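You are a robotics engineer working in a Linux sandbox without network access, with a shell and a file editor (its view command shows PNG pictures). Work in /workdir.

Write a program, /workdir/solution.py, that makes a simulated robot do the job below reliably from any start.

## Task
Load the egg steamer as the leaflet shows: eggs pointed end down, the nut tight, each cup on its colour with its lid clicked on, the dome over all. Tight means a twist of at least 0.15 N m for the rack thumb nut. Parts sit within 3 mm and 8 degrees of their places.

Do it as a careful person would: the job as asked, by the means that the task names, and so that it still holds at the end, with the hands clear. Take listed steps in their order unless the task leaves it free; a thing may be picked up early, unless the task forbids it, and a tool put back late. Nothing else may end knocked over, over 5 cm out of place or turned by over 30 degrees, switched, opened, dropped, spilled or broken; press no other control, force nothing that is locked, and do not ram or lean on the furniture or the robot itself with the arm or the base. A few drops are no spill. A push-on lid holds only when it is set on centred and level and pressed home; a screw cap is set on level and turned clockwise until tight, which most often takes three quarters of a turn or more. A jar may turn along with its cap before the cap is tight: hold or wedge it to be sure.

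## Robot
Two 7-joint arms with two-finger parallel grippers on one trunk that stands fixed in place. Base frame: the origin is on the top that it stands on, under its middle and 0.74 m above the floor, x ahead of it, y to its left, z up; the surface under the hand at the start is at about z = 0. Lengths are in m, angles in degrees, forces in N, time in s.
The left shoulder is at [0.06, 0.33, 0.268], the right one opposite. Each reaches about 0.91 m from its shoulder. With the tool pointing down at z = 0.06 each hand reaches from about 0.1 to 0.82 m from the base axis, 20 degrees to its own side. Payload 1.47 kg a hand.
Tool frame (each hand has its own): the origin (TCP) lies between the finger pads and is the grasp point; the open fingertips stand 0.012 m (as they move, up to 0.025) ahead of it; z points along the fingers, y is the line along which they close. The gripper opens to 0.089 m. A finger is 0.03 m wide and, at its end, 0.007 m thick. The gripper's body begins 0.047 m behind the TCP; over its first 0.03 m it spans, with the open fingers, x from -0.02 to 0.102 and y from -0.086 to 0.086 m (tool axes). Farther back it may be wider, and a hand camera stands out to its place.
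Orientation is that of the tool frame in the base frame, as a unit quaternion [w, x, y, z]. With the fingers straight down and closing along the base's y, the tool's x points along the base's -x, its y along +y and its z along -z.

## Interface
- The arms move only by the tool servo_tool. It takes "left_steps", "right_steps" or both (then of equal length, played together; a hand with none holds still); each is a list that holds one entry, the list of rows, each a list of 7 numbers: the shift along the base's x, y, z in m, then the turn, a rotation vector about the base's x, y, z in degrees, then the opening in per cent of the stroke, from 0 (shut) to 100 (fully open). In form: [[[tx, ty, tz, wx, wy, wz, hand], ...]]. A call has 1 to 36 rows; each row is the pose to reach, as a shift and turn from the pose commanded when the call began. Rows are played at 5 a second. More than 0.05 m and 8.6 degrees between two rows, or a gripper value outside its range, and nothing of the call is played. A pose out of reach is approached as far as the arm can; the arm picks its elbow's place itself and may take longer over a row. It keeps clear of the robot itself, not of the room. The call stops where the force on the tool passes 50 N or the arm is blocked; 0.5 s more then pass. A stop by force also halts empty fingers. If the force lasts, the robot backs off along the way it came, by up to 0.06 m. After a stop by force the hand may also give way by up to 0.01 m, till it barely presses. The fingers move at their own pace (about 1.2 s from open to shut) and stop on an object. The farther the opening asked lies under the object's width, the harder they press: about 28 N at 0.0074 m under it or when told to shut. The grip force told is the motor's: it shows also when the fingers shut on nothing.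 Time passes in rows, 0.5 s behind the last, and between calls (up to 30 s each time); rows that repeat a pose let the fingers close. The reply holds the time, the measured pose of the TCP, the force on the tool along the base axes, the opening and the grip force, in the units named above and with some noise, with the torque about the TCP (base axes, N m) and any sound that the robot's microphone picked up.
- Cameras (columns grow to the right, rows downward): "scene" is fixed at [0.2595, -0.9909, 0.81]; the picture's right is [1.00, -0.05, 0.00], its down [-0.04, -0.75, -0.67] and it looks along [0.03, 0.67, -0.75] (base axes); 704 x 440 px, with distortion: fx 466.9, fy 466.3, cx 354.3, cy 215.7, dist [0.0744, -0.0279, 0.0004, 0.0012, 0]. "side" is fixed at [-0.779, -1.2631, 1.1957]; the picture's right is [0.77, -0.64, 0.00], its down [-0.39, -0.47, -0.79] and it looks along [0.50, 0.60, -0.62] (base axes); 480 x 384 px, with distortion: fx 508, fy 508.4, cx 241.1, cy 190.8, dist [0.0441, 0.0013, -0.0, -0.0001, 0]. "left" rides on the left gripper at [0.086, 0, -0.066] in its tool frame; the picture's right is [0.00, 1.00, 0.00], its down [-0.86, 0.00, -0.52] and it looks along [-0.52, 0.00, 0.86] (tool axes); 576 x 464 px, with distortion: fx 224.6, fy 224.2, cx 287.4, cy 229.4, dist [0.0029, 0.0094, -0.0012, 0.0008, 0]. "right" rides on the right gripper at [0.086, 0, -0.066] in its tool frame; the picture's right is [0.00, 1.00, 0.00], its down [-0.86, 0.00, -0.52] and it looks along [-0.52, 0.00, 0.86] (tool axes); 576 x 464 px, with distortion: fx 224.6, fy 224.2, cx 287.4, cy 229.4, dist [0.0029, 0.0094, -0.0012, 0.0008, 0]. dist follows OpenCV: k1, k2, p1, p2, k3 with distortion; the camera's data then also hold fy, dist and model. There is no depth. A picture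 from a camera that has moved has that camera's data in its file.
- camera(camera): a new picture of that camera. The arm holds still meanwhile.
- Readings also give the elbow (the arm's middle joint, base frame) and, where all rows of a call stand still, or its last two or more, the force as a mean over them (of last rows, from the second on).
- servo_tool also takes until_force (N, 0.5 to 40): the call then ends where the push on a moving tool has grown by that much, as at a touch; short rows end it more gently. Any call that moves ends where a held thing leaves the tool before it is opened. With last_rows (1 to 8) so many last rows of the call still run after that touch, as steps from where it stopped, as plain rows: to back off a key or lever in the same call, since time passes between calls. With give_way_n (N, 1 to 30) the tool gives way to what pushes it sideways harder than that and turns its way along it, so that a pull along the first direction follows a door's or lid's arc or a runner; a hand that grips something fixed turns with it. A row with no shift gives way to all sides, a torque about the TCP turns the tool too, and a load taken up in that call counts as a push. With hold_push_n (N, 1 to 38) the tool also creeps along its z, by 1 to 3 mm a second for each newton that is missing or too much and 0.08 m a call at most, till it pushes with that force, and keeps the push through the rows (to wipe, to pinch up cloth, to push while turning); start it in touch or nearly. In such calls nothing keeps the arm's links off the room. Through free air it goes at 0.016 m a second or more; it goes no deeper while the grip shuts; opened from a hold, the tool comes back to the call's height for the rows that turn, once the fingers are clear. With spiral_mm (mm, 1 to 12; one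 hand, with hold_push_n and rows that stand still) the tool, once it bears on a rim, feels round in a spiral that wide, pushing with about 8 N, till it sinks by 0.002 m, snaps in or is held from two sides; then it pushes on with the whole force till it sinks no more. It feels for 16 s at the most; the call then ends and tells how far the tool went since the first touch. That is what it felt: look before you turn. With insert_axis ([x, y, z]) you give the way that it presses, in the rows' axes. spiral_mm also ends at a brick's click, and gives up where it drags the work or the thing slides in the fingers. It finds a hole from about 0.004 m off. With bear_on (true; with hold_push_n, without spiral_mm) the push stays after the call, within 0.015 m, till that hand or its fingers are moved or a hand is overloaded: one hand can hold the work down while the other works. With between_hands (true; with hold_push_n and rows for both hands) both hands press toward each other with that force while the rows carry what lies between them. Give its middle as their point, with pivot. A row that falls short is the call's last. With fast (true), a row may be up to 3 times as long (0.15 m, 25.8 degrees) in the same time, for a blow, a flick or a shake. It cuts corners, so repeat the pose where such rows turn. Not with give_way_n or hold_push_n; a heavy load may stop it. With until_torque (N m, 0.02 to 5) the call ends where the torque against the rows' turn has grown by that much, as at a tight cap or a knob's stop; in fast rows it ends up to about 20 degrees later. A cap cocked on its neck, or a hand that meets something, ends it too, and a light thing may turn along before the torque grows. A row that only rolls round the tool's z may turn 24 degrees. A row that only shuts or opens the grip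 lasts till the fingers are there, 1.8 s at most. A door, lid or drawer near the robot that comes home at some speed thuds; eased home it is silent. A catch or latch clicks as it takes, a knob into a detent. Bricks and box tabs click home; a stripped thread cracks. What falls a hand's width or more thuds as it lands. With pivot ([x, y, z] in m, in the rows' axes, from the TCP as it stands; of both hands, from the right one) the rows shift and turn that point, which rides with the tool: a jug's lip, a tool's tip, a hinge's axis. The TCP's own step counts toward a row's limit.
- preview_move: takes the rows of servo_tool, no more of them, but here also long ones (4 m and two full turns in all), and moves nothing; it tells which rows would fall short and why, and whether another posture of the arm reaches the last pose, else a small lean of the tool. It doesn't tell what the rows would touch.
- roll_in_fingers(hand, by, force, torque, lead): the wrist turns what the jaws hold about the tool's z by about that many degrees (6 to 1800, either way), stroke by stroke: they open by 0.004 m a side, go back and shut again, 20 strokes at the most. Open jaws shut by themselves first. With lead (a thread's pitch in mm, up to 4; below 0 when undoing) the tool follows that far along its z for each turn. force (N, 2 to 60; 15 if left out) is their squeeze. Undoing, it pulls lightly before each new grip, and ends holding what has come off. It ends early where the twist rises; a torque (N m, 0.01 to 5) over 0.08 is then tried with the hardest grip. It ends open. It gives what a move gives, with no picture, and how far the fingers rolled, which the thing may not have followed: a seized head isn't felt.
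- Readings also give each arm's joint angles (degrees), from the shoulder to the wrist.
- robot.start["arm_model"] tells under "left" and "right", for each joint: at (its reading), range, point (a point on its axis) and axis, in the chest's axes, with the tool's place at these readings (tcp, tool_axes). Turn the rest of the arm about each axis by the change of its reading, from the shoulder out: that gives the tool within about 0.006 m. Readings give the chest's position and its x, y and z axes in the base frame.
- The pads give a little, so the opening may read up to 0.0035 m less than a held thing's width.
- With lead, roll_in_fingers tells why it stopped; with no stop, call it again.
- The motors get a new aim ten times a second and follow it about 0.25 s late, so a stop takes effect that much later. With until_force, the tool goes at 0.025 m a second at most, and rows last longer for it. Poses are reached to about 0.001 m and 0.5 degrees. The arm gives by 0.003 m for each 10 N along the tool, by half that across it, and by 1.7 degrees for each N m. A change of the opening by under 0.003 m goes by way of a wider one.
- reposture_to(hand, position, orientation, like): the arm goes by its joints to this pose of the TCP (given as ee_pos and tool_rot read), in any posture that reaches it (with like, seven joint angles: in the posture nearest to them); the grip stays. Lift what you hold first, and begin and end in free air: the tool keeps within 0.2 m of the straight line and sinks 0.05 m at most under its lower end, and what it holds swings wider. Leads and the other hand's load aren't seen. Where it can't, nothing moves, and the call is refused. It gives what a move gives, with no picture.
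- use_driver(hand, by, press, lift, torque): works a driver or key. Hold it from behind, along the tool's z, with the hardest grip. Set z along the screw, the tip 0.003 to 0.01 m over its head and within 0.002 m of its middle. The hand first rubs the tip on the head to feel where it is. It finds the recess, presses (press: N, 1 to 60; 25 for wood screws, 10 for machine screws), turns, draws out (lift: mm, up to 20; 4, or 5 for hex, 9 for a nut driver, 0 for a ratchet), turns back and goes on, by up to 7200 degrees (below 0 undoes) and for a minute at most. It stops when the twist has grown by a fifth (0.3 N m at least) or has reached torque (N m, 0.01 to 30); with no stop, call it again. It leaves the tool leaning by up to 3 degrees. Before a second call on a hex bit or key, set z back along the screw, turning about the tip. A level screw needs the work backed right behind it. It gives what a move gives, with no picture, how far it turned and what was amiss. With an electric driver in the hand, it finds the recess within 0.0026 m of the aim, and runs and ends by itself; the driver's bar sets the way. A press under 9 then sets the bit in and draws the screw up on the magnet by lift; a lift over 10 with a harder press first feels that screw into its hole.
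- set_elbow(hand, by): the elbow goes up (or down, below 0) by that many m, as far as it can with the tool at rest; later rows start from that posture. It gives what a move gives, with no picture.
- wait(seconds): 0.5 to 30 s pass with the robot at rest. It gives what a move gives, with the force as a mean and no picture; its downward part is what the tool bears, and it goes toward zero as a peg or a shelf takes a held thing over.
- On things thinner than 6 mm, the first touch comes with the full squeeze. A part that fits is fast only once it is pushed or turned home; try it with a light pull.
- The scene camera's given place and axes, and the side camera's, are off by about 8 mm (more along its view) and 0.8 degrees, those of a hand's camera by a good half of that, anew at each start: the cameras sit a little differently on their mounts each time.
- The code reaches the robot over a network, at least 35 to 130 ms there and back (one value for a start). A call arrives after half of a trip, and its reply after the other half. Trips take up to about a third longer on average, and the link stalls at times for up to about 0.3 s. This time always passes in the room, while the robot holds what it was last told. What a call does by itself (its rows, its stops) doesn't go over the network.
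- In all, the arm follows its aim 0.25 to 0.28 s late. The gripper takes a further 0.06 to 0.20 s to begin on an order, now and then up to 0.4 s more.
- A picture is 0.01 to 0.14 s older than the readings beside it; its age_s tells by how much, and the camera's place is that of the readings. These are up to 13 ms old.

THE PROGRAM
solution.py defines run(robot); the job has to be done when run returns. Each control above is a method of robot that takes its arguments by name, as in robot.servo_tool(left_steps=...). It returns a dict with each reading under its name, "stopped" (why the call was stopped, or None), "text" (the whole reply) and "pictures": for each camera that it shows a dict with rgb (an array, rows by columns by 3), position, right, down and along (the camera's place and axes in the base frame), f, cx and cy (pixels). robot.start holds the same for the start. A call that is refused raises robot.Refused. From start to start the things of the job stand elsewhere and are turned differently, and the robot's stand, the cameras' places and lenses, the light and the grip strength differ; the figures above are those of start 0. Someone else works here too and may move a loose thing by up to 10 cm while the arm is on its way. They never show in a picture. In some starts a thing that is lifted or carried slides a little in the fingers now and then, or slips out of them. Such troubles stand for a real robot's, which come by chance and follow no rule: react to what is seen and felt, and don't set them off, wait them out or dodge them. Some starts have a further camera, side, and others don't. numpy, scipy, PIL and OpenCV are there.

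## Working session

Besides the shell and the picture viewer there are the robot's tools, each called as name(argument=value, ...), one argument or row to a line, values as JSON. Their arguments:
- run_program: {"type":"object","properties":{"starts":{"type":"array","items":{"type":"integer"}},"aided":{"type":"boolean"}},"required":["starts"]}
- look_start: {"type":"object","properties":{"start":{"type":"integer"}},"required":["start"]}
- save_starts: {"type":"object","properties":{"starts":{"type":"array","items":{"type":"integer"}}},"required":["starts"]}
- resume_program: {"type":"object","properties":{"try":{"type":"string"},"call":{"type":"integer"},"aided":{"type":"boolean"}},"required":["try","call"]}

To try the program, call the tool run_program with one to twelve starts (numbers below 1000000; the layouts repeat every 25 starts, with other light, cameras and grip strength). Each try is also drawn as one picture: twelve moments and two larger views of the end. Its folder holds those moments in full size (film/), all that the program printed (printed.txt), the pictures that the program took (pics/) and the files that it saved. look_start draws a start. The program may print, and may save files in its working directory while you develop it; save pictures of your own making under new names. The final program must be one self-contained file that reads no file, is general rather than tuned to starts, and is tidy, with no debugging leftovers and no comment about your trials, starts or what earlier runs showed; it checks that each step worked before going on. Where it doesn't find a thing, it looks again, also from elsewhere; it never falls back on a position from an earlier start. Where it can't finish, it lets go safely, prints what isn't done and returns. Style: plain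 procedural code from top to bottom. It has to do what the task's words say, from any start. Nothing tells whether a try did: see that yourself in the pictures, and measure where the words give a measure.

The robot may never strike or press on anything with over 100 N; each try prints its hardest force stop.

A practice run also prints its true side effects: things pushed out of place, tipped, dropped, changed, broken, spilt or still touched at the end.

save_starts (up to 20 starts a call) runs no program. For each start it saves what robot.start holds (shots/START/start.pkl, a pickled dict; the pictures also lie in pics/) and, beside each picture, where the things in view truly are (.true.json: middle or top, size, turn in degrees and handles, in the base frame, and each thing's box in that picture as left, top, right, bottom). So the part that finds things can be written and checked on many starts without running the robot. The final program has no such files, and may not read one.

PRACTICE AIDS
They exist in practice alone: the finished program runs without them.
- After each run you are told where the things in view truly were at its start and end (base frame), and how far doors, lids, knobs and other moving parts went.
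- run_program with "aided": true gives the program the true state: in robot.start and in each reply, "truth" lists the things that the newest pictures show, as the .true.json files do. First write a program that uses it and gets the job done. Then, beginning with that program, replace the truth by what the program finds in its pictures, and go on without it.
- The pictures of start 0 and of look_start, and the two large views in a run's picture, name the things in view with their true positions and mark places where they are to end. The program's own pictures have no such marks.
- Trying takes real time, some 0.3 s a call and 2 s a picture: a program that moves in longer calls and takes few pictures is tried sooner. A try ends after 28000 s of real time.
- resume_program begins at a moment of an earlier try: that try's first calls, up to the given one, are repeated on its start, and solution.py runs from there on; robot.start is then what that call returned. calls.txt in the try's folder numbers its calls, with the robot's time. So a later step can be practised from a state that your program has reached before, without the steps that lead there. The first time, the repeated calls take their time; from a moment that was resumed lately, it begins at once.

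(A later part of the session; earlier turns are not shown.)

```bash
cd /workdir; cat src/c_vision.py
```

```text
# ------------------------------------------------------------------ vision

def make_view(hand, picture, opening):
    """A picture as brightness, redness and yellowness, with the pose it was taken from."""
    u, _, vt = np.linalg.svd(np.array([picture["right"], picture["down"], picture["along"]]).T)
    view = SimpleNamespace(hand=hand, lens=picture, frame=u @ vt, position=np.array(picture["position"]))
    view.tool = view.frame @ CAMERA_AXES.T
    view.tcp = view.position - view.tool @ CAMERA_AT
    mix = np.array([[1 / 3, 1, 0.5], [1 / 3, -1, 0.5], [1 / 3, 0, -1]])
    colour = (picture["rgb"] * job.balance[hand]) @ mix
    view.colour = cv2.GaussianBlur(colour.astype(np.float32), (0, 0), 0.6)
    view.hues = hues_of(view.colour)
    aim_view(view)
    view.free = np.zeros(colour.shape[:2], np.uint8)
    view.free[4:385, 4:-4] = 1
    sections = finger_sections(opening)
    for side in (-1, 1):
        corners = np.stack([grid([-x, x], [side * inner, side * outer], [z]) for z, x, inner, outer in sections])
        spots = pixels(view, view.tcp + corners @ view.tool.T).astype(np.int32)
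        for k in range(len(sections) - 1):
            cv2.fillConvexPoly(view.free, cv2.convexHull(spots[k:k + 2].reshape(-1, 2)), 0)
    view.free = cv2.erode(view.free, np.ones((7, 7), np.uint8))
    return view


def hues_of(colour):
    """Measures of each pixel that do not hang on the strength of the light."""
    bright = colour[..., 0] + 10
    small = cv2.resize(np.clip(bright * 0.7, 1, 255).astype(np.uint8), None, fx=0.25, fy=0.25)
    around = cv2.resize(cv2.medianBlur(small, 41), bright.shape[::-1]) / np.float32(0.7)
    grain = cv2.blur(np.abs(bright / cv2.blur(bright, (9, 9)) - 1), (9, 9))
    return {"light": bright / around, "red": colour[..., 1] / bright, "yellow": colour[..., 2] / bright, "grain": grain}


def aim_view(view):
    """Place the camera as its measured mount says."""
    mount = job.mount[view.hand]
    view.eye = view.position + view.frame @ mount[:3]
    view.axes = view.frame @ Rotation.from_rotvec(mount[3:], degrees=True).as_matrix()


def pixels(view, points):
    local = (points - view.eye) @ view.axes
    x, y = np.moveaxis(np.clip(local[..., :2] / np.maximum(local[..., 2:], 1e-3), -3, 3), -1, 0)
    k1, k2, p1, p2, k3 = view.lens["dist"]
    r2 = x * x + y * y
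    swell = 1 + r2 * (k1 + r2 * (k2 + r2 * k3))
    u = x * swell + 2 * p1 * x * y + p2 * (r2 + 2 * x * x)
    v = y * swell + 2 * p2 * x * y + p1 * (r2 + 2 * y * y)
    return np.stack([view.lens["cx"] + view.lens["f"] * u, view.lens["cy"] + view.lens["fy"] * v], -1)


def sample(image, spots, method=cv2.INTER_LINEAR):
    flat = spots.reshape(-1, 2).astype(np.float32)
    padded = np.resize(flat, (len(flat) // 512 + 1, 512, 2)) if len(flat) else np.zeros((1, 1, 2), np.float32)
    values = cv2.remap(image, padded, None, method).reshape(-1, *image.shape[2:])
    return values[:len(flat)].reshape(spots.shape[:-1] + image.shape[2:])


def hidden(points, eye, solids):
    """Which points lie behind or in one of these cylinders, as seen from the eye."""
    ray = (eye - points)[:, None]
    to_axis = solids[:, :2] - points[:, None, :2]
    rise = np.where(np.abs(ray[..., 2]) < 1e-6, 1e-6, ray[..., 2])
    ends = np.sort([(solids[:, k] - points[:, 2:]) / rise for k in (3, 4)], axis=0)
    first, last = np.maximum(ends[0], 0), np.minimum(ends[1], 1)
    nearest = (to_axis * ray[..., :2]).sum(-1) / ((ray[..., :2]**2).sum(-1) + 1e-12)
    miss = to_axis - ray[..., :2] * np.clip(nearest, first, last)[..., None]
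    return ((first < last) & (flat_length(miss) < solids[:, 2])).any(1)


def outline(view, thing, others=(), spacing=2.5):
    """The thing's outline as the camera should see it: points, inward normals and colour steps.

    The normals are one pixel long, and longer where a pixel covers less than 0.8 mm.
    """
    form, rows = SHAPES[thing.kind], []
    for body, step, *facing in form.edges:
        points = thing.at + body @ thing.axes.T
        spots = pixels(view, points)
        order = cv2.convexHull(spots.astype(np.float32), returnPoints=False)[:, 0]
        order = np.r_[order, order[0]]
        sides = np.diff(spots[order], axis=0)
        along = np.r_[0, np.cumsum(flat_length(sides) + 1e-9)]
        count = int(np.clip(along[-1] / spacing, 12, 120))
        marks = (np.arange(count) + 0.5) * along[-1] / count
        side = np.searchsorted(along, marks) - 1
        share = ((marks - along[side]) / np.diff(along)[side])[:, None]
        rim = points[order[side]] * (1 - share) + points[order[side + 1]] * share
        shown = unit(rim - points.mean(0)) @ toward(bearing(view.eye - thing.at)) * sum(facing) > -0.01 + 0.3 * len(facing)
        rows.append(np.column_stack([rim, unit(sides[side, ::-1] * [-1, 1]), np.tile(step, (count, 1))])[shown])
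    rows = np.concatenate(rows)
    screens = np.concatenate([STAND, solids_of(others) + [0, 0, 0.001, 0, -0.001]])
    if form.masks_itself:
        screens = np.concatenate([screens, solids_of([thing]) - [0, 0, 0.002, 0, 0.001]])
    seen = sample(view.free, pixels(view, rows[:, :3]), cv2.INTER_NEAREST) > 0
    seen &= ~hidden(rows[:, :3], view.eye, screens)
    stretch = np.clip(0.0008 * view.lens["f"] / np.linalg.norm(rows[seen, :3] - view.eye, axis=1), 1, 2.5)
    return SimpleNamespace(points=rows[seen, :3], normals=rows[seen, 3:5] * stretch[:, None], steps=rows[seen, 5:],
                           count=int(seen.sum()), share=seen.mean())


def step_size(change, steps):
    """How much of a colour change runs the expected way."""
    return np.where(steps.any(-1), (change * steps).sum(-1), np.linalg.norm(change, axis=-1))


def edge_gaps(view, line, reach):
    """For each outline point: how many pixels inward the picture's edge lies, and if there is one."""
    offsets = np.arange(-reach - 1.5, reach + 1.51, 0.5)
    tangents = line.normals[:, ::-1] * [1, -1]
    spots = pixels(view, line.points)[:, None] + line.normals[:, None] * offsets[:, None]
    strips = [sample(view.colour, spots + k * tangents[:, None], cv2.INTER_CUBIC) for k in (-1, 0, 1)]
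    profile = sum(strips) / 3
    change = profile[:, 2:] - profile[:, :-2]
    rise = step_size(change, line.steps[:, None])
    across = np.abs(step_size(strips[2] - strips[0], line.steps[:, None]))[:, 2:-2] / 2
    straight = across < 0.6 * rise[:, 1:-1]
    rise = np.hypot(rise, 0.5 * change[..., 0]) * np.clip(rise / 2, 0, 1)
    before, peak, after = rise[:, :-2], rise[:, 1:-1], rise[:, 2:]
    offsets = offsets[2:-2]
    merit = np.where((peak >= before) & (peak > after) & (peak > 2) & straight,
                     peak * np.exp(-0.5 * (offsets / reach)**2), 0)
    best = np.arange(len(merit)), merit.argmax(1)
    shift = 0.25 * (before[best] - after[best]) / np.minimum(before[best] - 2 * peak[best] + after[best], -1e-6)
    return offsets[best[1]] + np.clip(shift, -0.25, 0.25), merit[best] > 0


def edge_rates(view, line, centre):
    """Pixels that each outline point moves inward for a shift and a turn about the centre."""
    travels = pixels(view, line.points[:, None] + 1e-5 * np.eye(3)) - pixels(view, line.points)[:, None]
    rates = (travels * line.normals[:, None]).sum(-1) / (line.normals**2).sum(1, keepdims=True) / 1e-5
    return np.column_stack([rates, np.radians(np.cross(line.points - centre, rates))])


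def solve(rates, gaps, drift, reach, trust=1.0):
    """Robust least squares for a step of unknowns that have a spread of 1 and have drifted so far."""
    step = np.zeros(len(drift))
    for scale in np.geomspace(reach, max(0.4, reach / 5), 5):
        weights = trust / (1 + ((gaps - rates @ step) / scale)**2)**2 / (4 * scale**2)
        normal = rates.T @ (rates * weights[:, None]) + np.eye(len(drift))
        step = np.linalg.solve(normal, rates.T @ (gaps * weights) - drift)
    return step


def slack(x=0.0, y=0.0, z=0.0, roll=0.0, pitch=0.0, yaw=0.0, heading=0.0):
    """How far a fit may move a thing, along and about axes turned to this heading."""
    return np.kron(np.eye(2), turned(np.eye(3), heading).T) * [x, y, z, roll, pitch, yaw]


def fit(things, views, freedom, others=(), centre=None, wide=False):
    """Move the things as one body until their outlines lie on the pictures' edges, sought narrowly or widely.

    Returns moved copies, the share of the visible outline that matches and the share that is visible.
    """
    centre = things[0].at if centre is None else centre
    drift = np.zeros(6)
    for reach in (6.5,) * wide + (4, 2.5, 1.5, 1.5):
        rates, gaps, count, share = [np.empty((0, 6))], [np.empty(0)], 0, 0.0
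        for view in views:
            for thing in things:
                line = outline(view, thing, [t for t in things if t is not thing] + list(others))
                gap, found = edge_gaps(view, line, reach)
                rates.append(edge_rates(view, line, centre)[found] @ freedom)
                gaps.append(gap[found])
                count, share = count + line.count, max(share, line.share)
        rates, gaps = np.concatenate(rates), np.concatenate(gaps)
        step = solve(rates, gaps, drift, reach, trust=min(1, 40 / (len(gaps) + 1)))
        drift += step
        things = moved(things, *np.split(freedom @ step, 2), centre)
    return things, (np.abs(gaps - rates @ step) < 0.8).sum() / (count + 6), share


def best_fit(options, views, freedom, others=(), centre=None, wide=False):
    """Fit several guesses at the same things. The first one stands unless another matches clearly better."""
    fits = [fit(things, views, freedom, others, centre, wide) for things in options]
    return max(fits, key=lambda result: result[1] + 0.12 * (result is fits[0]))


def match_score(view, thing, shifts, others=()):
    """How well the outline, moved by each of these shifts, runs along the right colour steps."""
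    line = outline(view, thing, others, spacing=5)
    spots = pixels(view, line.points + shifts[:, None])
    change = sample(view.colour, spots + 1.3 * line.normals) - sample(view.colour, spots - 1.3 * line.normals)
    return np.tanh(step_size(change, line.steps) / 10).sum(1) / (line.count + 4)


def search(guesses, views, radius, others=(), ways=np.eye(3)[:2]):
    """Of these guesses at a thing, the one that best matches the pictures, shifted along these ways to where it does."""
    pitch = 1.3 * min(np.linalg.norm(guesses[0].at - view.eye) / view.lens["f"] for view in views)
    pitch = max(pitch, 0.0022 if len(ways) == 3 else 0.001)
    line = np.arange(-(radius // pitch), radius // pitch + 1) * pitch
    shifts = grid(*[line] * len(ways)) @ ways
    scores = np.array([sum(match_score(view, guess, shifts, others) for view in views) for guess in guesses])
    best, shift = np.unravel_index(scores.argmax(), scores.shape)
    return moved([guesses[best]], shifts[shift])


def calibrate(hand, landmark, views):
    """Measure how the hand's camera sits on its mount from several pictures of one thing."""
    others, sightings = known(landmark), []
    for view in views:
        guesses = [new_thing(landmark.kind, landmark.at, yaw_of(landmark) + turn) for turn in (-4, 0, 4)]
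        start = search(guesses, [view], 0.02, others)
        (guess,), match, share = fit(start, [view], slack(0.01, 0.01, 0.01, 1, 1, 3), others)
        if match > 0.6 and share > 0.5:
            line = outline(view, guess, others)
            gap, found = edge_gaps(view, line, 1.5)
            spots = pixels(view, line.points) + line.normals * gap[:, None]
            sightings.append((view, (line.points[found] - guess.at) @ guess.axes, line.normals[found], spots[found]))
    spread, freedom = np.array([0.004, 0.004, 0.008, 0.5, 0.5, 0.5]), slack(0.02, 0.02, yaw=10)
    for reach in (20, 5, 1.5) if sightings else ():
        rates, gaps = [], []
        for view, body, normals, spots in sightings:
            line = SimpleNamespace(points=landmark.at + body @ landmark.axes.T, normals=normals)
            by_camera = -edge_rates(view, line, view.eye) @ np.kron(np.eye(2), view.frame) * spread
            rates.append(np.column_stack([by_camera, edge_rates(view, line, landmark.at) @ freedom]))
            gaps.append(((spots - pixels(view, line.points)) * normals).sum(1) / (normals**2).sum(1))
        step = solve(np.concatenate(rates), np.concatenate(gaps), np.r_[job.mount[hand] / spread, np.zeros(6)], reach)
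        job.mount[hand] = job.mount[hand] + step[:6] * spread
        adopt(landmark, *moved([landmark], *np.split(freedom @ step[6:], 2), landmark.at))
        for view in views:
            aim_view(view)
    return len(sightings) >= 3 and np.mean(np.abs(np.concatenate(gaps) - np.concatenate(rates) @ step) < 0.8) > 0.8
```

```bash
cd /workdir; cat src/d_find.py
```

```text
def hue_score(view, kind, spots):
    """For a thing of this kind at each spot: the share of its marks that show its hues."""
    form, cue = SHAPES[kind], view.free.astype(np.float32)
    for name, (low, high) in form.hues.items():
        cue *= (view.hues[name] > low) & (view.hues[name] < high)
    return sample(cue, pixels(view, spots[..., None, :] + form.marks)).mean(-1)


def overlaps(thing, others):
    return any(flat_length(thing.at - other.at) < SHAPES[thing.kind].radius + SHAPES[other.kind].radius - 0.006
               for other in others)


def on_table(spots):
    """Which spots lie in the working area and off the robot's own feet."""
    feet = STAND[STAND[:, 3] == 0]
    clear = (flat_length(spots[..., None, :2] - feet[:, :2]) > feet[:, 2]).all(-1)
    return clear & ((spots[..., :2] > AREA[0]) & (spots[..., :2] < AREA[1])).all(-1)


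def level_slack(kind, spread=0.01):
    return slack(spread, spread, yaw=8 if SHAPES[kind].period else 0)


def likely_spots(kind, views, others, around=None):
    """Vacant spots on the table where the pictures show the hues of this kind of thing."""
    low, high = AREA if around is None else (around[:2] - 0.15, around[:2] + 0.15)
    radius, xs, ys = SHAPES[kind].radius, np.arange(low[0], high[0], 0.005), np.arange(low[1], high[1], 0.005)
    spots = grid(xs, ys, [0]).reshape(len(xs), len(ys), 3)
    votes = 0
    for view in views:
        score = hue_score(view, kind, spots)
        votes += np.maximum(cv2.GaussianBlur(score, (0, 0), 0.5 + radius * 15)
                            - 0.8 * cv2.GaussianBlur(score, (0, 0), 2 + radius * 200), 0)
    votes *= on_table(spots)
    for other in others:
        votes *= flat_length(spots - other.at) > radius + SHAPES[other.kind].radius - 0.012
    peaks = votes == cv2.dilate(votes, np.ones([2 * int(radius / 0.005) + 1] * 2, np.uint8))
    peaks &= votes > (0.03 if kind == "base" else 0.25)
    return spots[peaks][np.argsort(-votes[peaks])][:4 if radius > 0.05 else 60]


def find(kind, views, others):
    """Things of this kind that stand on the table beside the others, the surest first."""
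    form, found = SHAPES[kind], []
    yaws = np.arange(0, form.period or 1, 5 if form.period == 60 else 12)
    for spot in likely_spots(kind, views, others):
        shares = np.array([outline(view, new_thing(kind, spot), others, spacing=8).share for view in views])
        merits = shares * [hue_score(view, kind, spot) / np.linalg.norm(spot - view.eye) for view in views]
        seeing = [view for view, share in zip(views, shares) if share > 0.2]
        best = [views[k] for k in np.argsort(-merits)[:4] if merits[k] > 0]
        for group in [best] * bool(best and form.period and job.calibrated) + [[view] for view in best[:2]]:
            start = search([new_thing(kind, spot, yaw) for yaw in yaws], group, 0.007 + 0.2 * form.radius, others)
            (guess,), match, share = fit(start, group, level_slack(kind), others)
            if match > 0.45 and share > 0.2:
                (guess,), match, _ = fit([guess], seeing if job.calibrated else group, level_slack(kind), others)
                hue = max(hue_score(view, kind, guess.at) for view in seeing + group)
                if match > 0.4 and on_table(guess.at) and hue > (0.08 if kind == "base" else 0.5):
                    found.append((match * shares.sum() / (shares.sum() + 0.5), guess))
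                    break
    kept = []
    for _, guess in sorted(found, key=lambda pair: -pair[0]):
        if not overlaps(guess, kept + list(others)):
            kept.append(guess)
    return kept


def stances(thing, spot):
    """Guesses at how a thing may stand or lie at a spot, each with its middle as high as if it stood."""
    form = SHAPES[thing.kind]
    tilts = {"egg": (20, 40, 65, 90), "post": (90,), "nut": (90,), "cup": (10,), "lid": (10,)}.get(thing.kind, ())
    angles = np.r_[grid(yaw_of(thing) + np.arange(-12, 13, 6 if form.period else 30), [0], [0]),
                   grid(range(0, 360, 24), tilts, (0, 90) if form.period else (0,))]
    upright = new_thing(thing.kind, spot)
    return [moved([upright], 0, turn, middle_of(upright))[0]
            for turn in Rotation.from_euler("ZYZ", angles, degrees=True).as_rotvec(degrees=True)]


def find_askew(thing, views, spots):
    """The thing, in whatever way it stands or lies near one of these spots, and how well it matches."""
    others, best = known(thing), (thing, 0)
    for spot in spots:
        (guess,) = search(stances(thing, spot), views, 0.016, others, np.eye(3))
        freedom = slack(0.004, 0.004, 0.004, 25, 25, 10)
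        (guess,), match, share = fit([guess], views, freedom, others, middle_of(guess), wide=True)
        if tilt_of(guess) < 4 and abs(guess.at[2]) < 0.004:
            level = new_thing(thing.kind, guess.at * [1, 1, 0], yaw_of(guess))
            (guess,), match, share = fit([level], views, level_slack(thing.kind), others)
        if match > best[1] and share > 0.3:
            best = guess, match
        if best[1] > 0.7:
            break
    return best


def settle_hub(rack, views):
    """Turn the egg rack by sixths until its oblong hub lies as the pictures show it."""
    options = [new_thing("hub", rack.at, yaw_of(rack) + turn) for turn in (0, 60, 120)]
    scores = [sum(match_score(view, hub, np.zeros((1, 3)))[0] / np.linalg.norm(view.eye - hub.at)**2 for view in views)
              for hub in options]
    rack.axes = options[int(np.argmax(scores))].axes


def settle_rings(rack, views):
    """Turn the cup rack by a quarter if its orange rings show where the green ones were thought to be."""
    rings = rack.at + (CUP_SEATS[:, None] + dots(0.026, 0.01, 24)) @ rack.axes.T
    redness = sum(sample(view.hues["red"] * view.free, pixels(view, rings)).sum(1) for view in views)
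    if redness @ [1 if colour == "green" else -1 for colour in CUP_COLOURS] > 0:
        rack.axes = turned(rack.axes.T, 90).T


def wall_redness(thing, view, radius, heights, count):
    """Redness at each bearing round an upright wall, and whether the camera sees the wall there."""
    points = thing.at + np.stack([dots(radius, z, count) for z in heights])
    screens = np.concatenate([STAND, solids_of(known(thing))])
    spots = pixels(view, points)
    seen = sample(view.free, spots, cv2.INTER_NEAREST).all(0) & ~hidden(points[0], view.eye, screens)
    seen &= (unit(view.eye - points[0]) * dots(1, 0, count)).sum(1) > 0.15
    return sample(view.hues["red"], spots).mean(0), seen


def cup_colour(cup, views):
    walls = [wall_redness(cup, view, 0.022, (0.012, 0.02), 24) for view in views]
    redness = np.concatenate([red[seen] for red, seen in walls])
    if len(redness) >= 3:
        return "orange" if np.median(redness) > 0.08 else "green"
    return None


def panel_bearing(base, view):
    """Which way the black panel in the base's red band faces, if this picture shows one or both of its ends."""
    red, seen = wall_redness(base, view, 0.0902, (0.027, 0.03), 720)
    merit, ends = 0, 0
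    for side in (-1, 1):
        inward = (np.arange(720)[:, None] + side * np.arange(46, 14, -1)) % 720
        outside, inside = red[inward[:, :7]].mean(1), red[inward[:, 7:14]].mean(1)
        shown = seen[inward].all(1)
        merit += np.where(shown, outside - inside - 0.17, 0)
        ends += shown & (outside - inside > 0.25) & (red[inward[:, 7:]].mean(1) < 0.33)
    merit = merit * (ends > 0)
    return merit.argmax() / 2 if merit.max() > 0.08 else None


def sighting(thing, view):
    """The thing as the picture shows it near its last place, how well it matches and how much of it shows."""
    others = known(thing)
    options = [[thing], search([thing], [view], 0.008, others)]
    (guess,), match, share = best_fit(options, [view], level_slack(thing.kind, 0.002), others)
    return guess, match, share


def fit_held(thing, view):
    """Where the picture shows a thing in the fingers, in which it may have slid up or down and swung a little."""
    options = [[thing], search([thing], [view], 0.01, ways=UP[None, :3])]
    swing, yaw = (1.5, 1) if "rack" in thing.kind else (0.5, 0)
    freedom = slack(0.0005, 0.0005, 0.002, 0.5, swing, yaw, bearing(view.tool[:, 1]) + 90)
    (guess,), match, _ = best_fit(options, [view], freedom, centre=view.tcp + 0.015 * view.tool[:, 2])
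    return guess, match
```

```bash
cd /workdir; cat src/e_room.py src/f_move.py
```

```text
# ---------------------------------------------------------- room and reach

def slab(low, high, spacing):
    """Points on the faces of a box."""
    points = grid(*[np.linspace(a, b, int(np.ceil((b - a) / spacing)) + 1) for a, b in zip(low, high)])
    return points[(np.isclose(points, low) | np.isclose(points, high)).any(1)]


def hand_points(opening):
    """Points on the skin of the fingers, the gripper's body and the camera, in the tool frame."""
    sections = finger_sections(opening)
    levels = np.sort(np.r_[sections[:, 0], sections[0, 0] - [0.005, 0.01, 0.023, 0.029, 0.035, 0.055, 0.073]])
    rims = []
    for z, x, inner, outer in np.column_stack([np.interp(levels, sections[::-1, 0], column[::-1])
                                               for column in sections.T]):
        rims.append(grid(np.linspace(-x, x, 5), [-outer, -inner, inner, outer], [z]))
    body = [slab((-x, -y, z), (x, y, z), 0.02) for z, x, y in
            ((-0.047, 0.02, 0.04), (-0.07, 0.038, 0.055), (-0.09, 0.04, 0.058), (-0.11, 0.04, 0.06))]
    wrist = [dots(radius, z, 12) for z, radius in ((-0.13, 0.058), (-0.16, 0.055), (-0.2, 0.05), (-0.25, 0.06))]
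    camera = [slab((0.066, -0.019, -0.088), (0.106, 0.019, -0.045), 0.012),
              grid([0.055], [-0.015, 0.015], [-0.095, -0.11])]
    return np.concatenate(rims + body + wrist + camera)


def obstacles(without=None):
    return np.concatenate([STAND, job.tray, solids_of(known(without))])


def clearance(points, poses, solids):
    """For each pose: the least distance from these tool points to the cylinders, and their least height.

    The room behind the racks, where the leaflet leans, counts as taken.
    """
    axes = tool_axes(poses).astype(np.float32)
    x, y, z = (axes[:, k] @ points.T.astype(np.float32) + poses[:, k, None].astype(np.float32) for k in range(3))
    behind = np.maximum(np.maximum(job.far_edge + 0.25 * z - x, z - 0.29), -0.2 - y)
    least, lowest = behind.min(1, initial=0.03), z.min(1)
    spread = np.array([np.min(each, axis=0, initial=9) for each in (x, y, z, -x, -y)]).T
    for cx, cy, radius, _, top in solids.astype(np.float32):
        near = (spread < np.array([cx + radius, cy + radius, top, radius - cx, radius - cy]) + 0.03).all(1)
        if near.any():
            gaps = np.maximum(np.sqrt((x[:, near] - cx)**2 + (y[:, near] - cy)**2) - radius, z[:, near] - top)
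            least = np.minimum(least, gaps.min(1))
    return least, lowest


def arm_shape(hand, poses):
    """Distance from shoulder to wrist, and the angle between forearm and tool, with the elbow up."""
    axis = tool_axes(poses)[..., 2]
    hinge = poses[..., :3] - 0.2468 * axis - SHOULDER[hand]
    forearm = toward(bearing(hinge))
    for _ in range(4):
        wrist = hinge - 0.076 * unit(forearm - axis * (forearm * axis).sum(-1, keepdims=True))
        span = np.linalg.norm(wrist, axis=-1)
        bend = np.arccos(np.clip((span**2 + 0.3512**2 - 0.2977**2) / (2 * span * 0.3512), -1, 1))
        slope = np.arctan2(wrist[..., 2], flat_length(wrist)) - bend - np.radians(12.75)
        forearm = toward(bearing(wrist)) * np.cos(slope)[..., None] + np.sin(slope)[..., None] * UP[:3]
    return span, np.degrees(np.arccos((forearm * axis).sum(-1)))


def column_room(hand, poses):
    """How far the hand stays outside the room that the robot keeps free round its arms' columns."""
    axes = tool_axes(poses).swapaxes(-1, -2)
    hull = np.r_[[(0.086, 0, -0.07)], dots(1, 0) * [0.035, 0.06, 0] - [0, 0, 0.1], dots(0.025, -0.25)]
    body, fingers = (poses[..., None, :3] + points @ axes for points in (hull, grid([0], [-0.044, 0.044], [0])))
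    housing = SHOULDER[OTHER[hand]] + 0.06 * toward(PARKED[OTHER[hand]][1] - MIRROR[hand] * 97.0)
    gaps = [flat_length(body - SHOULDER[hand]) - 0.102, flat_length(body - SHOULDER[OTHER[hand]]) - 0.127,
            flat_length(body - housing) - 0.102 + (body[..., 2] < 0.19)]
    gaps += [flat_length(fingers - shoulder - [0.012, 0, 0]) - 0.094 for shoulder in SHOULDER.values()]
    return np.concatenate(gaps, -1).min(-1)


def strain(hand, poses):
    """0 where the arm holds these poses with ease, 1 at the limit of its reach, its joints or its room."""
    span, bend = arm_shape(hand, poses)
    twist = np.abs(to_polar(hand, poses)[..., 3])
    return np.max([0 * span, (span - 0.54) / 0.075, (0.2 - span) / 0.075, (40 - bend) / 17, (twist - 90) / 50,
                   1 - column_room(hand, poses) / 0.05], axis=0)


def strain_cost(hand, poses):
    effort = strain(hand, poses)
    return np.where(effort > 1, BARRED * effort, effort**2 + effort**12)


def squeeze_cost(gaps, wanted):
    return 2 * np.clip(1 - gaps / wanted, 0, None)**2 + np.where(gaps < 0.001, BARRED * (1 - gaps / 0.02), 0)


# ------------------------------------------------------------------ motion

def command(name, **arguments):
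    """Call a control of the robot and keep its readings. Returns why it stopped, if it did."""
    job.reading = getattr(job.robot, name)(**arguments)
    job.heard += " ".join(re.findall(r"heard: .*", job.reading["text"]))
    return job.reading["stopped"] or ""


def tool_frame(hand):
    w, x, y, z = job.reading[hand + "_tool_rot"]
    return np.array(job.reading[hand + "_ee_pos"]), Rotation.from_quat([x, y, z, w]).as_matrix()


def pose_of(hand):
    return as_pose(*tool_frame(hand))


def play(hand, poses, **options):
    """Take the hand through these poses. Returns whether a touch ended the move."""
    while len(poses):
        count = min(36, np.sum(np.abs(poses[:, 3] - poses[0, 3]) < 150))
        at, axes = tool_frame(hand)
        turns = Rotation.from_matrix(tool_axes(poses[:count]) @ axes.T).as_rotvec(degrees=True)
        rows = np.column_stack([poses[:count, :3] - at, turns, np.full(count, 100 * job.opening[hand] / STROKE)])
        stopped = command("servo_tool", **{hand + "_steps": [rows.tolist()]}, **options)
        if job.load and (job.reading[job.load.hand + "_opening"] < job.load.least_width or "left the tool" in stopped):
            thing = release()
            thing.at, thing.lost = thing.at * [1, 1, 0], True
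            raise Trouble("it slipped out of the fingers")
        if "as much as was asked" in stopped or "hold_push_n" in options:
            return True
        miss = pose_of(hand) - poses[count - 1]
        if stopped or np.linalg.norm(miss[:3]) > 0.012 or np.abs(wrap(miss[3:])).max() > 3:
            raise Trouble(stopped or "the arm fell short of its aim")
        poses = poses[count:]
    return False


def set_fingers(hand, opening):
    job.opening[hand] = opening
    command("servo_tool", **{hand + "_steps": [[[0, 0, 0, 0, 0, 0, 100 * opening / STROKE]]]})


def feel_to(hand, goal, force=5, step=0.004):
    """Go slowly and straight to a pose near by. Returns whether a touch ended the move."""
    start = pose_of(hand)
    way = np.r_[goal[:3] - start[:3], wrap(goal[3:] - start[3:])]
    count = int(max(np.linalg.norm(way[:3]) / step, np.abs(way[3:]).max() / 2)) + 1
    return play(hand, start + way * np.arange(1, count + 1)[:, None] / count, until_force=force)


def home_in(hand, goal):
    """Take out what is left of the arm's error at a pose."""
    for _ in range(3):
        if np.linalg.norm(pose_of(hand)[:3] - goal[:3]) > 0.0007:
            play(hand, goal[None])


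def leg(hand, start, end, straight=False):
    """Poses between two polar poses, round the shoulder or straight, with a gentle start and stop."""
    first, last = from_polar(hand, start), from_polar(hand, end)
    way = end - start
    length = np.linalg.norm([way[0], way[2], np.radians(way[1]) * max(start[0], end[0])])
    rows = max(length / 0.04, np.hypot(way[1] + way[3], way[4]) / 7.5)
    if rows < 0.02:
        return np.empty((0, 5))
    share = np.linspace(0, 1, int(1.5 * rows) + 3)[1:, None]
    share = share**2 * (3 - 2 * share)
    return first + (last - first) * share if straight else from_polar(hand, start + way * share)


def slowed(hand, poses):
    """The same way in the short steps that suit a loaded hand, shortest up and down."""
    start = pose_of(hand)
    start[3] = poses[0, 3] + wrap(start[3] - poses[0, 3])
    poses = np.vstack([start, poses])
    steps = np.diff(poses, axis=0)
    rows = np.r_[0, np.cumsum(np.maximum(np.hypot(flat_length(steps) / 0.022, steps[:, 2] / 0.006), 1))]
    ticks = np.linspace(0, rows[-1], int(rows[-1]) + 2)[1:]
    return np.column_stack([np.interp(ticks, rows, column) for column in poses.T])


def hazard(hand, poses, points, solids):
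    """What it costs to pass these poses: time, strain, nearness to things and flying lower than they stand."""
    gaps, lowest = clearance(points, poses, solids)
    loose = solids[len(STAND):]
    near = flat_length(poses[:, None, :2] - loose[:, :2]) < loose[:, 2] + 0.14
    unseen = solids_of([thing for thing in job.things if thing.lost or thing.seat and job.base.lost])
    headroom = lowest - (near * loose[:, 4]).max(1, initial=unseen[:, 4].max(initial=0))
    return 0.1 + strain_cost(hand, poses) + 4 * squeeze_cost(gaps, 0.02) + 0.5 * np.clip(1 - headroom / 0.025, 0, 2)


def cheapest(hand, routes, points, solids):
    """Of these lists of polar poses, the cost, the legs and the end of the one that is best to follow."""
    best = np.inf, [], None
    for stops, straight in routes:
        legs = [leg(hand, a, b, straight) for a, b in zip(stops, stops[1:])]
        legs = [poses for poses in legs if len(poses)]
        cost = sum(0.3 + hazard(hand, poses, points, solids).sum() for poses in legs)
        if cost < best[0]:
            best = cost, legs, stops
    return best


def ways_up(polar, height):
    """Ways from a polar pose up to a height: straight, or slanting away from or toward the shoulder."""
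    rise = max(height - polar[2], 0)
    ways = [[polar, polar + UP * rise]]
    for first in (0, 0.04) if rise > 0.04 else (0,) if rise else ():
        for shift in (0.07, 0.14) if polar[0] < 0.35 else (-0.07,):
            ways.append([polar, polar + UP * first, polar + UP * rise + [shift, 0, 0, 0, 0]])
    return [(stops, False) for stops in ways]


def route(hand, start, end, points, solids):
    """The legs of a good way from one polar pose to another: up, across and down."""
    routes = []
    for height in np.arange(min(start[2], end[2]), 0.37, 0.03):
        out, back = (cheapest(hand, ways_up(polar, height), points, solids)[2] for polar in (start, end))
        routes += [(out + back[::-1], straight) for straight in (False, True)]
    return cheapest(hand, routes, points, solids)[1]


def travel(hand, goal):
    """Go to a pose by a way that is clear for the hand and for what it holds."""
    points, solids = hand_points(job.opening[hand]), obstacles()
    loaded = job.load and job.load.hand == hand
    if loaded:
        points, solids = np.concatenate([points, job.load.points]), obstacles(job.load.thing)
    start = to_polar(hand, pose_of(hand))
    wrist = job.reading[hand + "_joint angles"][6] * -MIRROR[hand]
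    start[3] = wrist + wrap(start[3] - wrist)
    legs = route(hand, start, to_polar(hand, goal), points, solids)
    gaps, _ = clearance(points, np.concatenate([pose_of(hand)[None], goal[None], *legs]), solids)
    if gaps.min() < min(0.002, gaps[:2].min() - 0.002):
        raise Trouble("there is no clear way")
    for poses in legs:
        play(hand, slowed(hand, poses) if loaded else poses)
        raise_elbow(hand)


def raise_elbow(hand):
    """Bring the elbow back up if it has drifted to the side."""
    elbow, tool = (np.array(job.reading[hand + name]) - SHOULDER[hand] for name in ("_elbow", "_ee_pos"))
    wrist = tool - 0.2468 * tool_frame(hand)[1][:, 2]
    if abs(elbow @ toward(bearing(wrist) + 90)) > 0.09:
        command("set_elbow", hand=hand, by=0.3)


def arm_roll(hand):
    """How far the upper arm has rolled. The shoulder has then turned as far from the hand's heading."""
    return abs(job.reading[hand + "_joint angles"][2])


def park(hand):
    pose = from_polar(hand, PARKED[hand])
    if np.linalg.norm(pose_of(hand)[:3] - pose[:3]) > 0.02:
        travel(hand, pose)
    if arm_roll(hand) > 15:
        command("reposture_to", hand=hand, position=job.reading[hand + "_ee_pos"],
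                orientation=job.reading[hand + "_tool_rot"], like=[MIRROR[hand] * PARKED[hand][1], 25, 0, 70, 0, 90, 0])


def take_turn(hand, opening):
    """Get the other hand out of the way, so that this one can work."""
    park(OTHER[hand])
    if arm_roll(hand) > 90:
        park(hand)
    job.hand, job.opening[hand] = hand, opening
```

```bash
cd /workdir; cat src/h_plan.py src/i_look.py
```

```text
# ---------------------------------------------------------------- planning

def grip(widths, squeeze, low, leans, depth):
    """How a part is gripped and set in.

    Widths are those across its sides, one for a round part. The fingers are asked to close by the
    squeeze beyond that, with their tips so low over its foot and the hand leaning within these
    limits. Depth is how far above its seat the part begins to meet it.
    """
    return SimpleNamespace(widths=widths, squeeze=squeeze, low=low, leans=leans, depth=depth)


# In the leaflet's order.
GRIPS = {
    "egg rack": grip((0.019, 0.026), 0.019, 0.0095, (-20, 20), 0.038),
    "egg": grip((0.0424,), 0.0058, 0.0245, (-20, 20), 0.012),
    "post": grip((0.019, 0.0256), 0.019, 0.027, (-25, 30), 0.018),
    "cup rack": grip((0.019, 0.026), 0.019, 0.013, (-25, 20), 0.034),
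    "nut": grip((0.0256,), 0.019, 0.003, (-25, 30), 0.008),
    "cup": grip((0.0455,), 0.0045, 0.011, (-20, 35), 0.007),
    "lid": grip((0.053,), 0.012, 0.002, (-15, 25), 0.007),
    "dome": grip((0.0316,), 0.019, 0.13, (-10, 10), 0.008),
}
# What carries each part, where on that its seats lie, and how high.
SEATS = {
    "egg rack": ("base", [0], 0.04), "egg": ("egg rack", EGG_SEATS, 0), "post": ("base", [0], 0.06),
    "cup rack": ("post", [0], 0.048), "nut": ("post", [0], 0.074), "cup": ("cup rack", CUP_SEATS, 0.0043),
    "lid": ("cup", [0], 0.0232), "dome": ("base", [0], 0.046),
}
SPARE = 0.008
# Where there is little room, these parts are gripped so far off their middles. They slide as the fingers close.
SLIDERS = ("nut", "cup", "lid")
OFFSETS = np.array([(0, 0, 0), (0.007, 0, 0), (0.007, 0.012, 0), (0.007, -0.012, 0)])


def in_steamer(*kinds):
    return [thing for thing in job.things if thing.seat and (thing.kind in kinds or not kinds)]


def free_seats(kind):
    """The empty places for this kind of part: what carries each, where on that it lies, and its colour."""
    carrier, offsets, height = SEATS[kind]
    return [SimpleNamespace(carrier=thing, index=k, offset=offset + height * UP[:3],
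                            colour=CUP_COLOURS[k] if kind == "cup" else None)
            for thing in in_steamer(carrier) for k, offset in enumerate(offsets)
            if not any(part.seat.carrier is thing and part.seat.index == k for part in in_steamer(kind))]


def table_seats(thing):
    """A list with the roomiest spot on the table between the arms, as a seat, or an empty one if there is no room."""
    spots, solids = grid(np.arange(0.25, 0.41, 0.02), np.arange(-0.1, 0.21, 0.02), [0]), obstacles()
    room = (flat_length(spots[:, None, :2] - solids[:, :2]) - solids[:, 2]).min(1) - SHAPES[thing.kind].radius
    seat = SimpleNamespace(carrier=new_thing("table", spots[room.argmax()]), offset=np.zeros(3), colour=thing.colour)
    return [seat] if room.max() > 0.005 and thing.kind != "egg" else []


def seated(kind, seat):
    """A part as it should come to this seat."""
    return new_thing(kind, seat.carrier.at + seat.carrier.axes @ seat.offset, yaw_of(seat.carrier))


def on_seat(thing, seat):
    off = (thing.at - seat.carrier.at) @ seat.carrier.axes - seat.offset
    return flat_length(off) < 0.003 and -0.008 < off[2] < 0.002 and tilt_of(thing, seat.carrier.axes[:, 2]) < 5


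def grip_poses(thing, width, turns, leans, offset=0):
    """Poses that hold the thing, with the hand turned and leaning so against the thing's own axes."""
    tip, sine, cosine = fingertip(width), np.sin(np.radians(leans)), np.cos(np.radians(leans))
    out, up = (tip - 0.014 * cosine) * sine, GRIPS[thing.kind].low + tip * cosine + 0.013 * np.abs(sine)
    at = thing.at + turned(np.stack([out, 0 * out, up], -1) + offset, turns) @ thing.axes.T
    axes = thing.axes @ tool_axes(np.stack([0 * up, 0 * up, 0 * up, turns, leans], -1))
    at[..., 2] = np.maximum(at[..., 2], 0.002 - tip * axes[..., 2, 2] + 0.013 * np.abs(axes[..., 2, 0]))
    return as_pose(at, axes)


def opening_for(width, offset):
    return width + SPARE + 2 * abs(offset[1])


def drawn_back(poses):
    """Poses from which the camera sees what the fingers are about to grip."""
    back = 0.05 * tool_axes(poses)[..., 2]
    return poses + 0.025 * UP - np.concatenate([back, 0 * back[..., :2]], -1)


def held_over(poses, part):
    """Poses raised so far that a part, from its seat, hangs above all that is in the steamer."""
    top = solids_of(in_steamer())[:, 4].max()
    return poses + UP * max(0.05, top + 0.02 - part.at[2])


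def grip_costs(thing, width, options, offset, taking):
    """For each hand: what it costs to take the thing from where it is, or to leave it there, in each of these ways.

    The fingers can only close level, so a tilted thing has to be gripped across its tilt.
    """
    poses, points = grip_poses(thing, width, *options.T, offset), hand_points(opening_for(width, offset))
    solids = obstacles(None if "rack" in thing.kind else thing)
    solids = solids[flat_length(solids[:, :2] - thing.at[:2]) > 0.01]
    raised = [poses + 0.025 * UP, drawn_back(poses)] if taking else [held_over(poses, thing)]
    askew = np.degrees(np.abs(toward(options[:, 0] + 90) @ thing.axes[2]))
    awkward = (askew / 4)**2 + (poses[:, 4] / 35)**2 + 2 * BARRED * ((askew > 7) | (np.abs(poses[:, 4]) > 66))
    costs = {hand: awkward + np.max([strain_cost(hand, each) for each in [poses] + raised], axis=0) for hand in HANDS}
    usable = np.minimum(*costs.values()) < BARRED
    room = squeeze_cost(clearance(points, poses[usable], solids)[0], 0.006)
    room += squeeze_cost(clearance(points, raised[-1][usable], solids)[0], 0.012)
    for hand, cost in costs.items():
        cost[usable] += room
        for plan in job.failed:
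            unlike = wrap(options - [plan.take if taking else plan.leave, plan.lean]) / [30, 15]
            cost += (plan.hand == hand) * np.exp(-(unlike**2).sum(1))
    return costs


def plans_for(thing, seat):
    """For each hand and each kind of hold: the best way to take this thing and to set it on this seat."""
    way, tilt, plans = GRIPS[thing.kind], 5 * round(tilt_of(thing) / 5), []
    leans = np.arange(max(way.leans[0] - tilt, -65), min(way.leans[1] + tilt, 50) + 1, 5)
    for offset in OFFSETS if thing.kind in SLIDERS else OFFSETS[:1]:
        for side, width in enumerate(way.widths):
            turns = 90 * side + np.arange(0, 360, 180 if SHAPES[thing.kind].period else 6)
            takes = grip_costs(thing, width, grid(turns, leans), offset, True)
            leaves = grip_costs(seated(thing.kind, seat), width, grid(turns, leans), offset * [1, 0, 0], False)
            for hand in HANDS:
                take, leave = (costs[hand].reshape(len(turns), len(leans)) for costs in (takes, leaves))
                totals = take.min(0) + leave.min(0) + 0.3 * (hand != job.hand) + 0.2 * side + 60 * np.abs(offset).sum()
                k = totals.argmin()
                plans.append(SimpleNamespace(
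                    cost=totals[k], thing=thing, seat=seat, hand=hand, width=width, offset=offset, lean=leans[k],
                    take=turns[take[:, k].argmin()], leave=turns[leave[:, k].argmin()]))
        if min(plan.cost for plan in plans) < 2:
            break
    return plans


def best_plan(kind):
    """Which part of this kind goes to which seat next, by which hand, and how the hand is turned at both ends.

    A part that lies askew in the steamer comes first. Cups go in by opposite pairs, which keeps
    their rack level, and the seats near a shoulder are filled while there is still room round them.
    A part that no single hold brings to its seat is first set down on the table.
    """
    things = [thing for thing in job.things if thing.kind == kind and not thing.seat]
    things = [thing for thing in things if overlaps(thing, [job.base])] or things
    begun = [thing.colour for thing in in_steamer(kind)]
    seats = sorted(free_seats(kind), key=lambda seat: (
        seat.colour not in begun, min(flat_length(seated(kind, seat).at - at) for at in SHOULDER.values())))
    for seat in seats + table_seats(things[0]):
        plans = [plan for thing in things if thing.colour == seat.colour for plan in plans_for(thing, seat)]
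        if any(plan.cost < BARRED for plan in plans):
            return min(plans, key=lambda plan: plan.cost)
    raise Trouble("no hand can both take it and set it in")


# ----------------------------------------------------------------- looking

def look(hand):
    picture = job.robot.camera(camera=hand)["pictures"][hand]
    if hand not in job.balance:
        job.balance[hand] = 120 / np.median(picture["rgb"][:260].reshape(-1, 3), axis=0)
    return make_view(hand, picture, job.reading[hand + "_opening"])


def from_side(target, yaw, out, height, turns=0.0, leans=0.0):
    """Poses with the camera so far out from a spot and so high over it, and the hand turned and leaning so."""
    poses = np.stack(np.broadcast_arrays(*target + toward(yaw) * out + height * UP[:3], yaw + turns, leans), -1)
    poses[..., :3] -= tool_axes(poses) @ CAMERA_AT
    return poses


def look_at(target, yaw, out, height):
    """A list with a picture of a spot from this side, or an empty one if no hand gets there."""
    turns, leans = grid([0, -15, 15, -30, 30], [-20, -10, 0, 10, 20]).T
    poses = from_side(target, yaw, out, height, turns, leans)
    askew = (turns / 40)**2 + ((np.degrees(np.arctan2(out, height)) - leans - 30) / 20)**2
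    costs = np.array([hazard(hand, poses, hand_points(STROKE), obstacles()) + askew + 0.3 * (hand != job.hand)
                      for hand in HANDS])
    if costs.min() > 4:
        return []
    side, best = np.unravel_index(costs.argmin(), costs.shape)
    take_turn(HANDS[side], STROKE)
    travel(job.hand, poses[best])
    return [look(job.hand)]


def survey(twist):
    """Pictures of the whole table from above, with the wrists turned so far."""
    views = []
    for hand, stations in (("right", ((0.33, -10), (0.33, 25), (0.33, -45), (0.33, -80))),
                           ("left", ((0.33, -60), (0.45, -75), (0.33, -25), (0.33, 10)))):
        take_turn(hand, STROKE)
        for radius, heading in stations:
            travel(hand, from_polar(hand, [radius, heading, 0.3, twist, -10]))
            views.append(look(hand))
    return views


def adopt(thing, guess):
    """Take a fitted place for the thing's own, and keep the hands off the room behind it."""
    thing.at, thing.axes, thing.lost = guess.at, guess.axes, False
    if thing.kind in ("base", "egg rack", "cup rack"):
        job.far_edge = max(job.far_edge, float(thing.at[0] + SHAPES[thing.kind].radius + 0.035))


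def measure_cameras():
    """Survey the table and measure both hand cameras' mounts on the egg rack. Returns the pictures taken."""
    rack = next(thing for thing in job.things if thing.kind == "egg rack")
    for twist in (0, 70, -70):
        rack.lost = True
        views = survey(twist)
        for guess in find("egg rack", views, [])[:1]:
            adopt(rack, guess)
            for hand, sign in (("left", 1), ("right", -1)):
                take_turn(hand, STROKE)
                heading = bearing(rack.at - SHOULDER[hand])
                for turn, out, height, lean in ((125, 0.11, 0.19, 0), (45, 0.04, 0.235, -20),
                                                (-45, 0.11, 0.19, 0), (-125, 0.11, 0.19, 0)):
                    travel(hand, from_side(rack.at, heading + sign * turn, out, height, leans=lean))
                    views.append(look(hand))
            job.calibrated = all(calibrate(hand, rack, [view for view in views if view.hand == hand]) for hand in HANDS)
            if job.calibrated:
                settle_hub(rack, views)
                return views
    raise Trouble("the egg rack is not seen well enough to measure the cameras on it")


def move_steamer(shift, turn=0.0):
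    stack = in_steamer()
    for thing, guess in zip(stack, moved(stack, shift, (0, 0, turn), job.base.at)):
        adopt(thing, guess)


def relocate(thing, guess):
    """Take a found place for the thing's own. The base takes its load along, and its panel has to be read anew."""
    if thing is job.base:
        move_steamer((guess.at - thing.at) * [1, 1, 0])
        job.panel_read = False
    else:
        adopt(thing, guess)


def restock(views):
    """Seek the lost things on the table in these pictures."""
    for kind in COUNTS:
        lost = [thing for thing in job.things if thing.kind == kind and thing.lost]
        for thing, guess in zip(lost, find(kind, views, known()) if lost else ()):
            relocate(thing, guess)
            if kind == "egg rack":
                settle_hub(thing, views)
            if kind == "cup rack":
                settle_rings(thing, views)
            if kind == "cup":
                thing.colour = cup_colour(thing, views)
                thing.lost = thing.colour is None


def study(thing):
    """Look from three sides at the place where a thing was last, and find how it stands or lies there or near by."""
    views, heading = [], bearing(thing.at - SHOULDER[job.hand])
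    for turn in (0, 100, -100, 50, -50, 180):
        if len(views) < 3:
            views += look_at(thing.at, heading + turn, 0.12, 0.19 + SHAPES[thing.kind].radius)
    spots = [thing.at] + list(likely_spots(thing.kind, views, known(thing), thing.at)[:4]) if views else []
    if views and thing is not job.base and overlaps(thing, [job.base]):
        spots += [seated(thing.kind, seat).at for seat in free_seats(thing.kind)]
    guess, match = find_askew(thing, views, spots)
    thing.lost = True
    if match > 0.45:
        relocate(thing, guess)


def find_lost(views=()):
    """Find what is lost: in these pictures, else round where it was last seen, else in new surveys."""
    views = list(views)
    if views:
        restock(views)
    for thing in job.things:
        if thing.lost and thing.at.any():
            study(thing)
    for twist in (70, -70, 0):
        if len(known()) < len(job.things):
            views = views[-16:] + survey(twist)
            restock(views)
    if len(known()) < len(job.things):
        job.vain_searches += 1
        raise Trouble("not found: " + ", ".join(thing.kind for thing in job.things if thing.lost))


def read_panel():
    """Learn how the base is turned, and with it its oblong spigot, from where its panel lies."""
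    for yaw in (160, 180, 205, 135, 230, 90, 270, 45, 315, 0):
        for view in look_at(job.base.at, yaw, 0.21, 0.23):
            track_steamer(view)
            panel = panel_bearing(job.base, view)
            if panel is not None:
                move_steamer(0, panel + 90 - yaw_of(job.base))
                job.panel_read = True
                return
    raise Trouble("the base's panel is not seen")


def confirm(thing, view, least_match):
    """Check that a thing is still near its place. Returns it as the picture shows it."""
    guess, match, _ = sighting(thing, view)
    if match < least_match:
        thing.lost = True
        raise Trouble("it is not where it was seen last")
    return guess


def check_neighbours(thing, view):
    """Check that the loose things round this one are still in their places, as far as the picture shows them."""
    for other in known(thing):
        if not other.seat and flat_length(other.at - thing.at) < 0.22:
            _, match, share = sighting(other, view)
            if share > 0.7 and match < 0.2:
                other.lost = True
                raise Trouble(f"the {other.kind} beside it has moved")


def rocked(tier, angle):
    """The upper tier, upright on the base's spigot and then rocked so far about the long side of its post."""
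    (post,) = [thing for thing in tier if thing.kind == "post"]
    upright = new_thing("post", job.base.at + SEATS["post"][2] * UP[:3], yaw_of(post))
    turn = Rotation.from_rotvec(angle * upright.axes[:, 0], degrees=True) * Rotation.from_matrix(upright.axes @ post.axes.T)
    return moved(tier, upright.at - post.at, turn.as_rotvec(degrees=True), post.at)


def track_steamer(view):
    """Check that the steamer is still in its place, and see how its upper tier leans, which sits with some play."""
    tier = in_steamer("post", "cup rack", "nut", "cup", "lid") if in_steamer("cup rack") else []
    lower = in_steamer("base", "egg rack", "egg") if tier else in_steamer()
    loose = [thing for thing in known() if not thing.seat and thing.kind != "dome"]
    spread = 0.0015 if tier else 0.003
    fitted, match, share = fit(lower, [view], slack(spread, spread, yaw=2 * (len(lower) > 1)), loose + tier)
    for thing, guess in zip(lower, fitted) if match > 0.45 else ():
        adopt(thing, guess)
    if tier:
        options, spigot = [rocked(tier, angle) for angle in (0, -3, 3)], job.base.at + SEATS["post"][2] * UP[:3]
        freedom = slack(0.002, 0.002, 0.0005, 4, 2, 3, yaw_of(job.base))
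        fitted, tier_match, _ = best_fit(options, [view], freedom, loose, spigot, wide=True)
        for thing, guess in zip(tier, fitted) if tier_match > 0.35 else ():
            adopt(thing, guess)
        match = max(match, tier_match)
    if match < 0.12 and share > 0.25:
        job.base.lost = True
        raise Trouble("the steamer is not where it was seen last")
```

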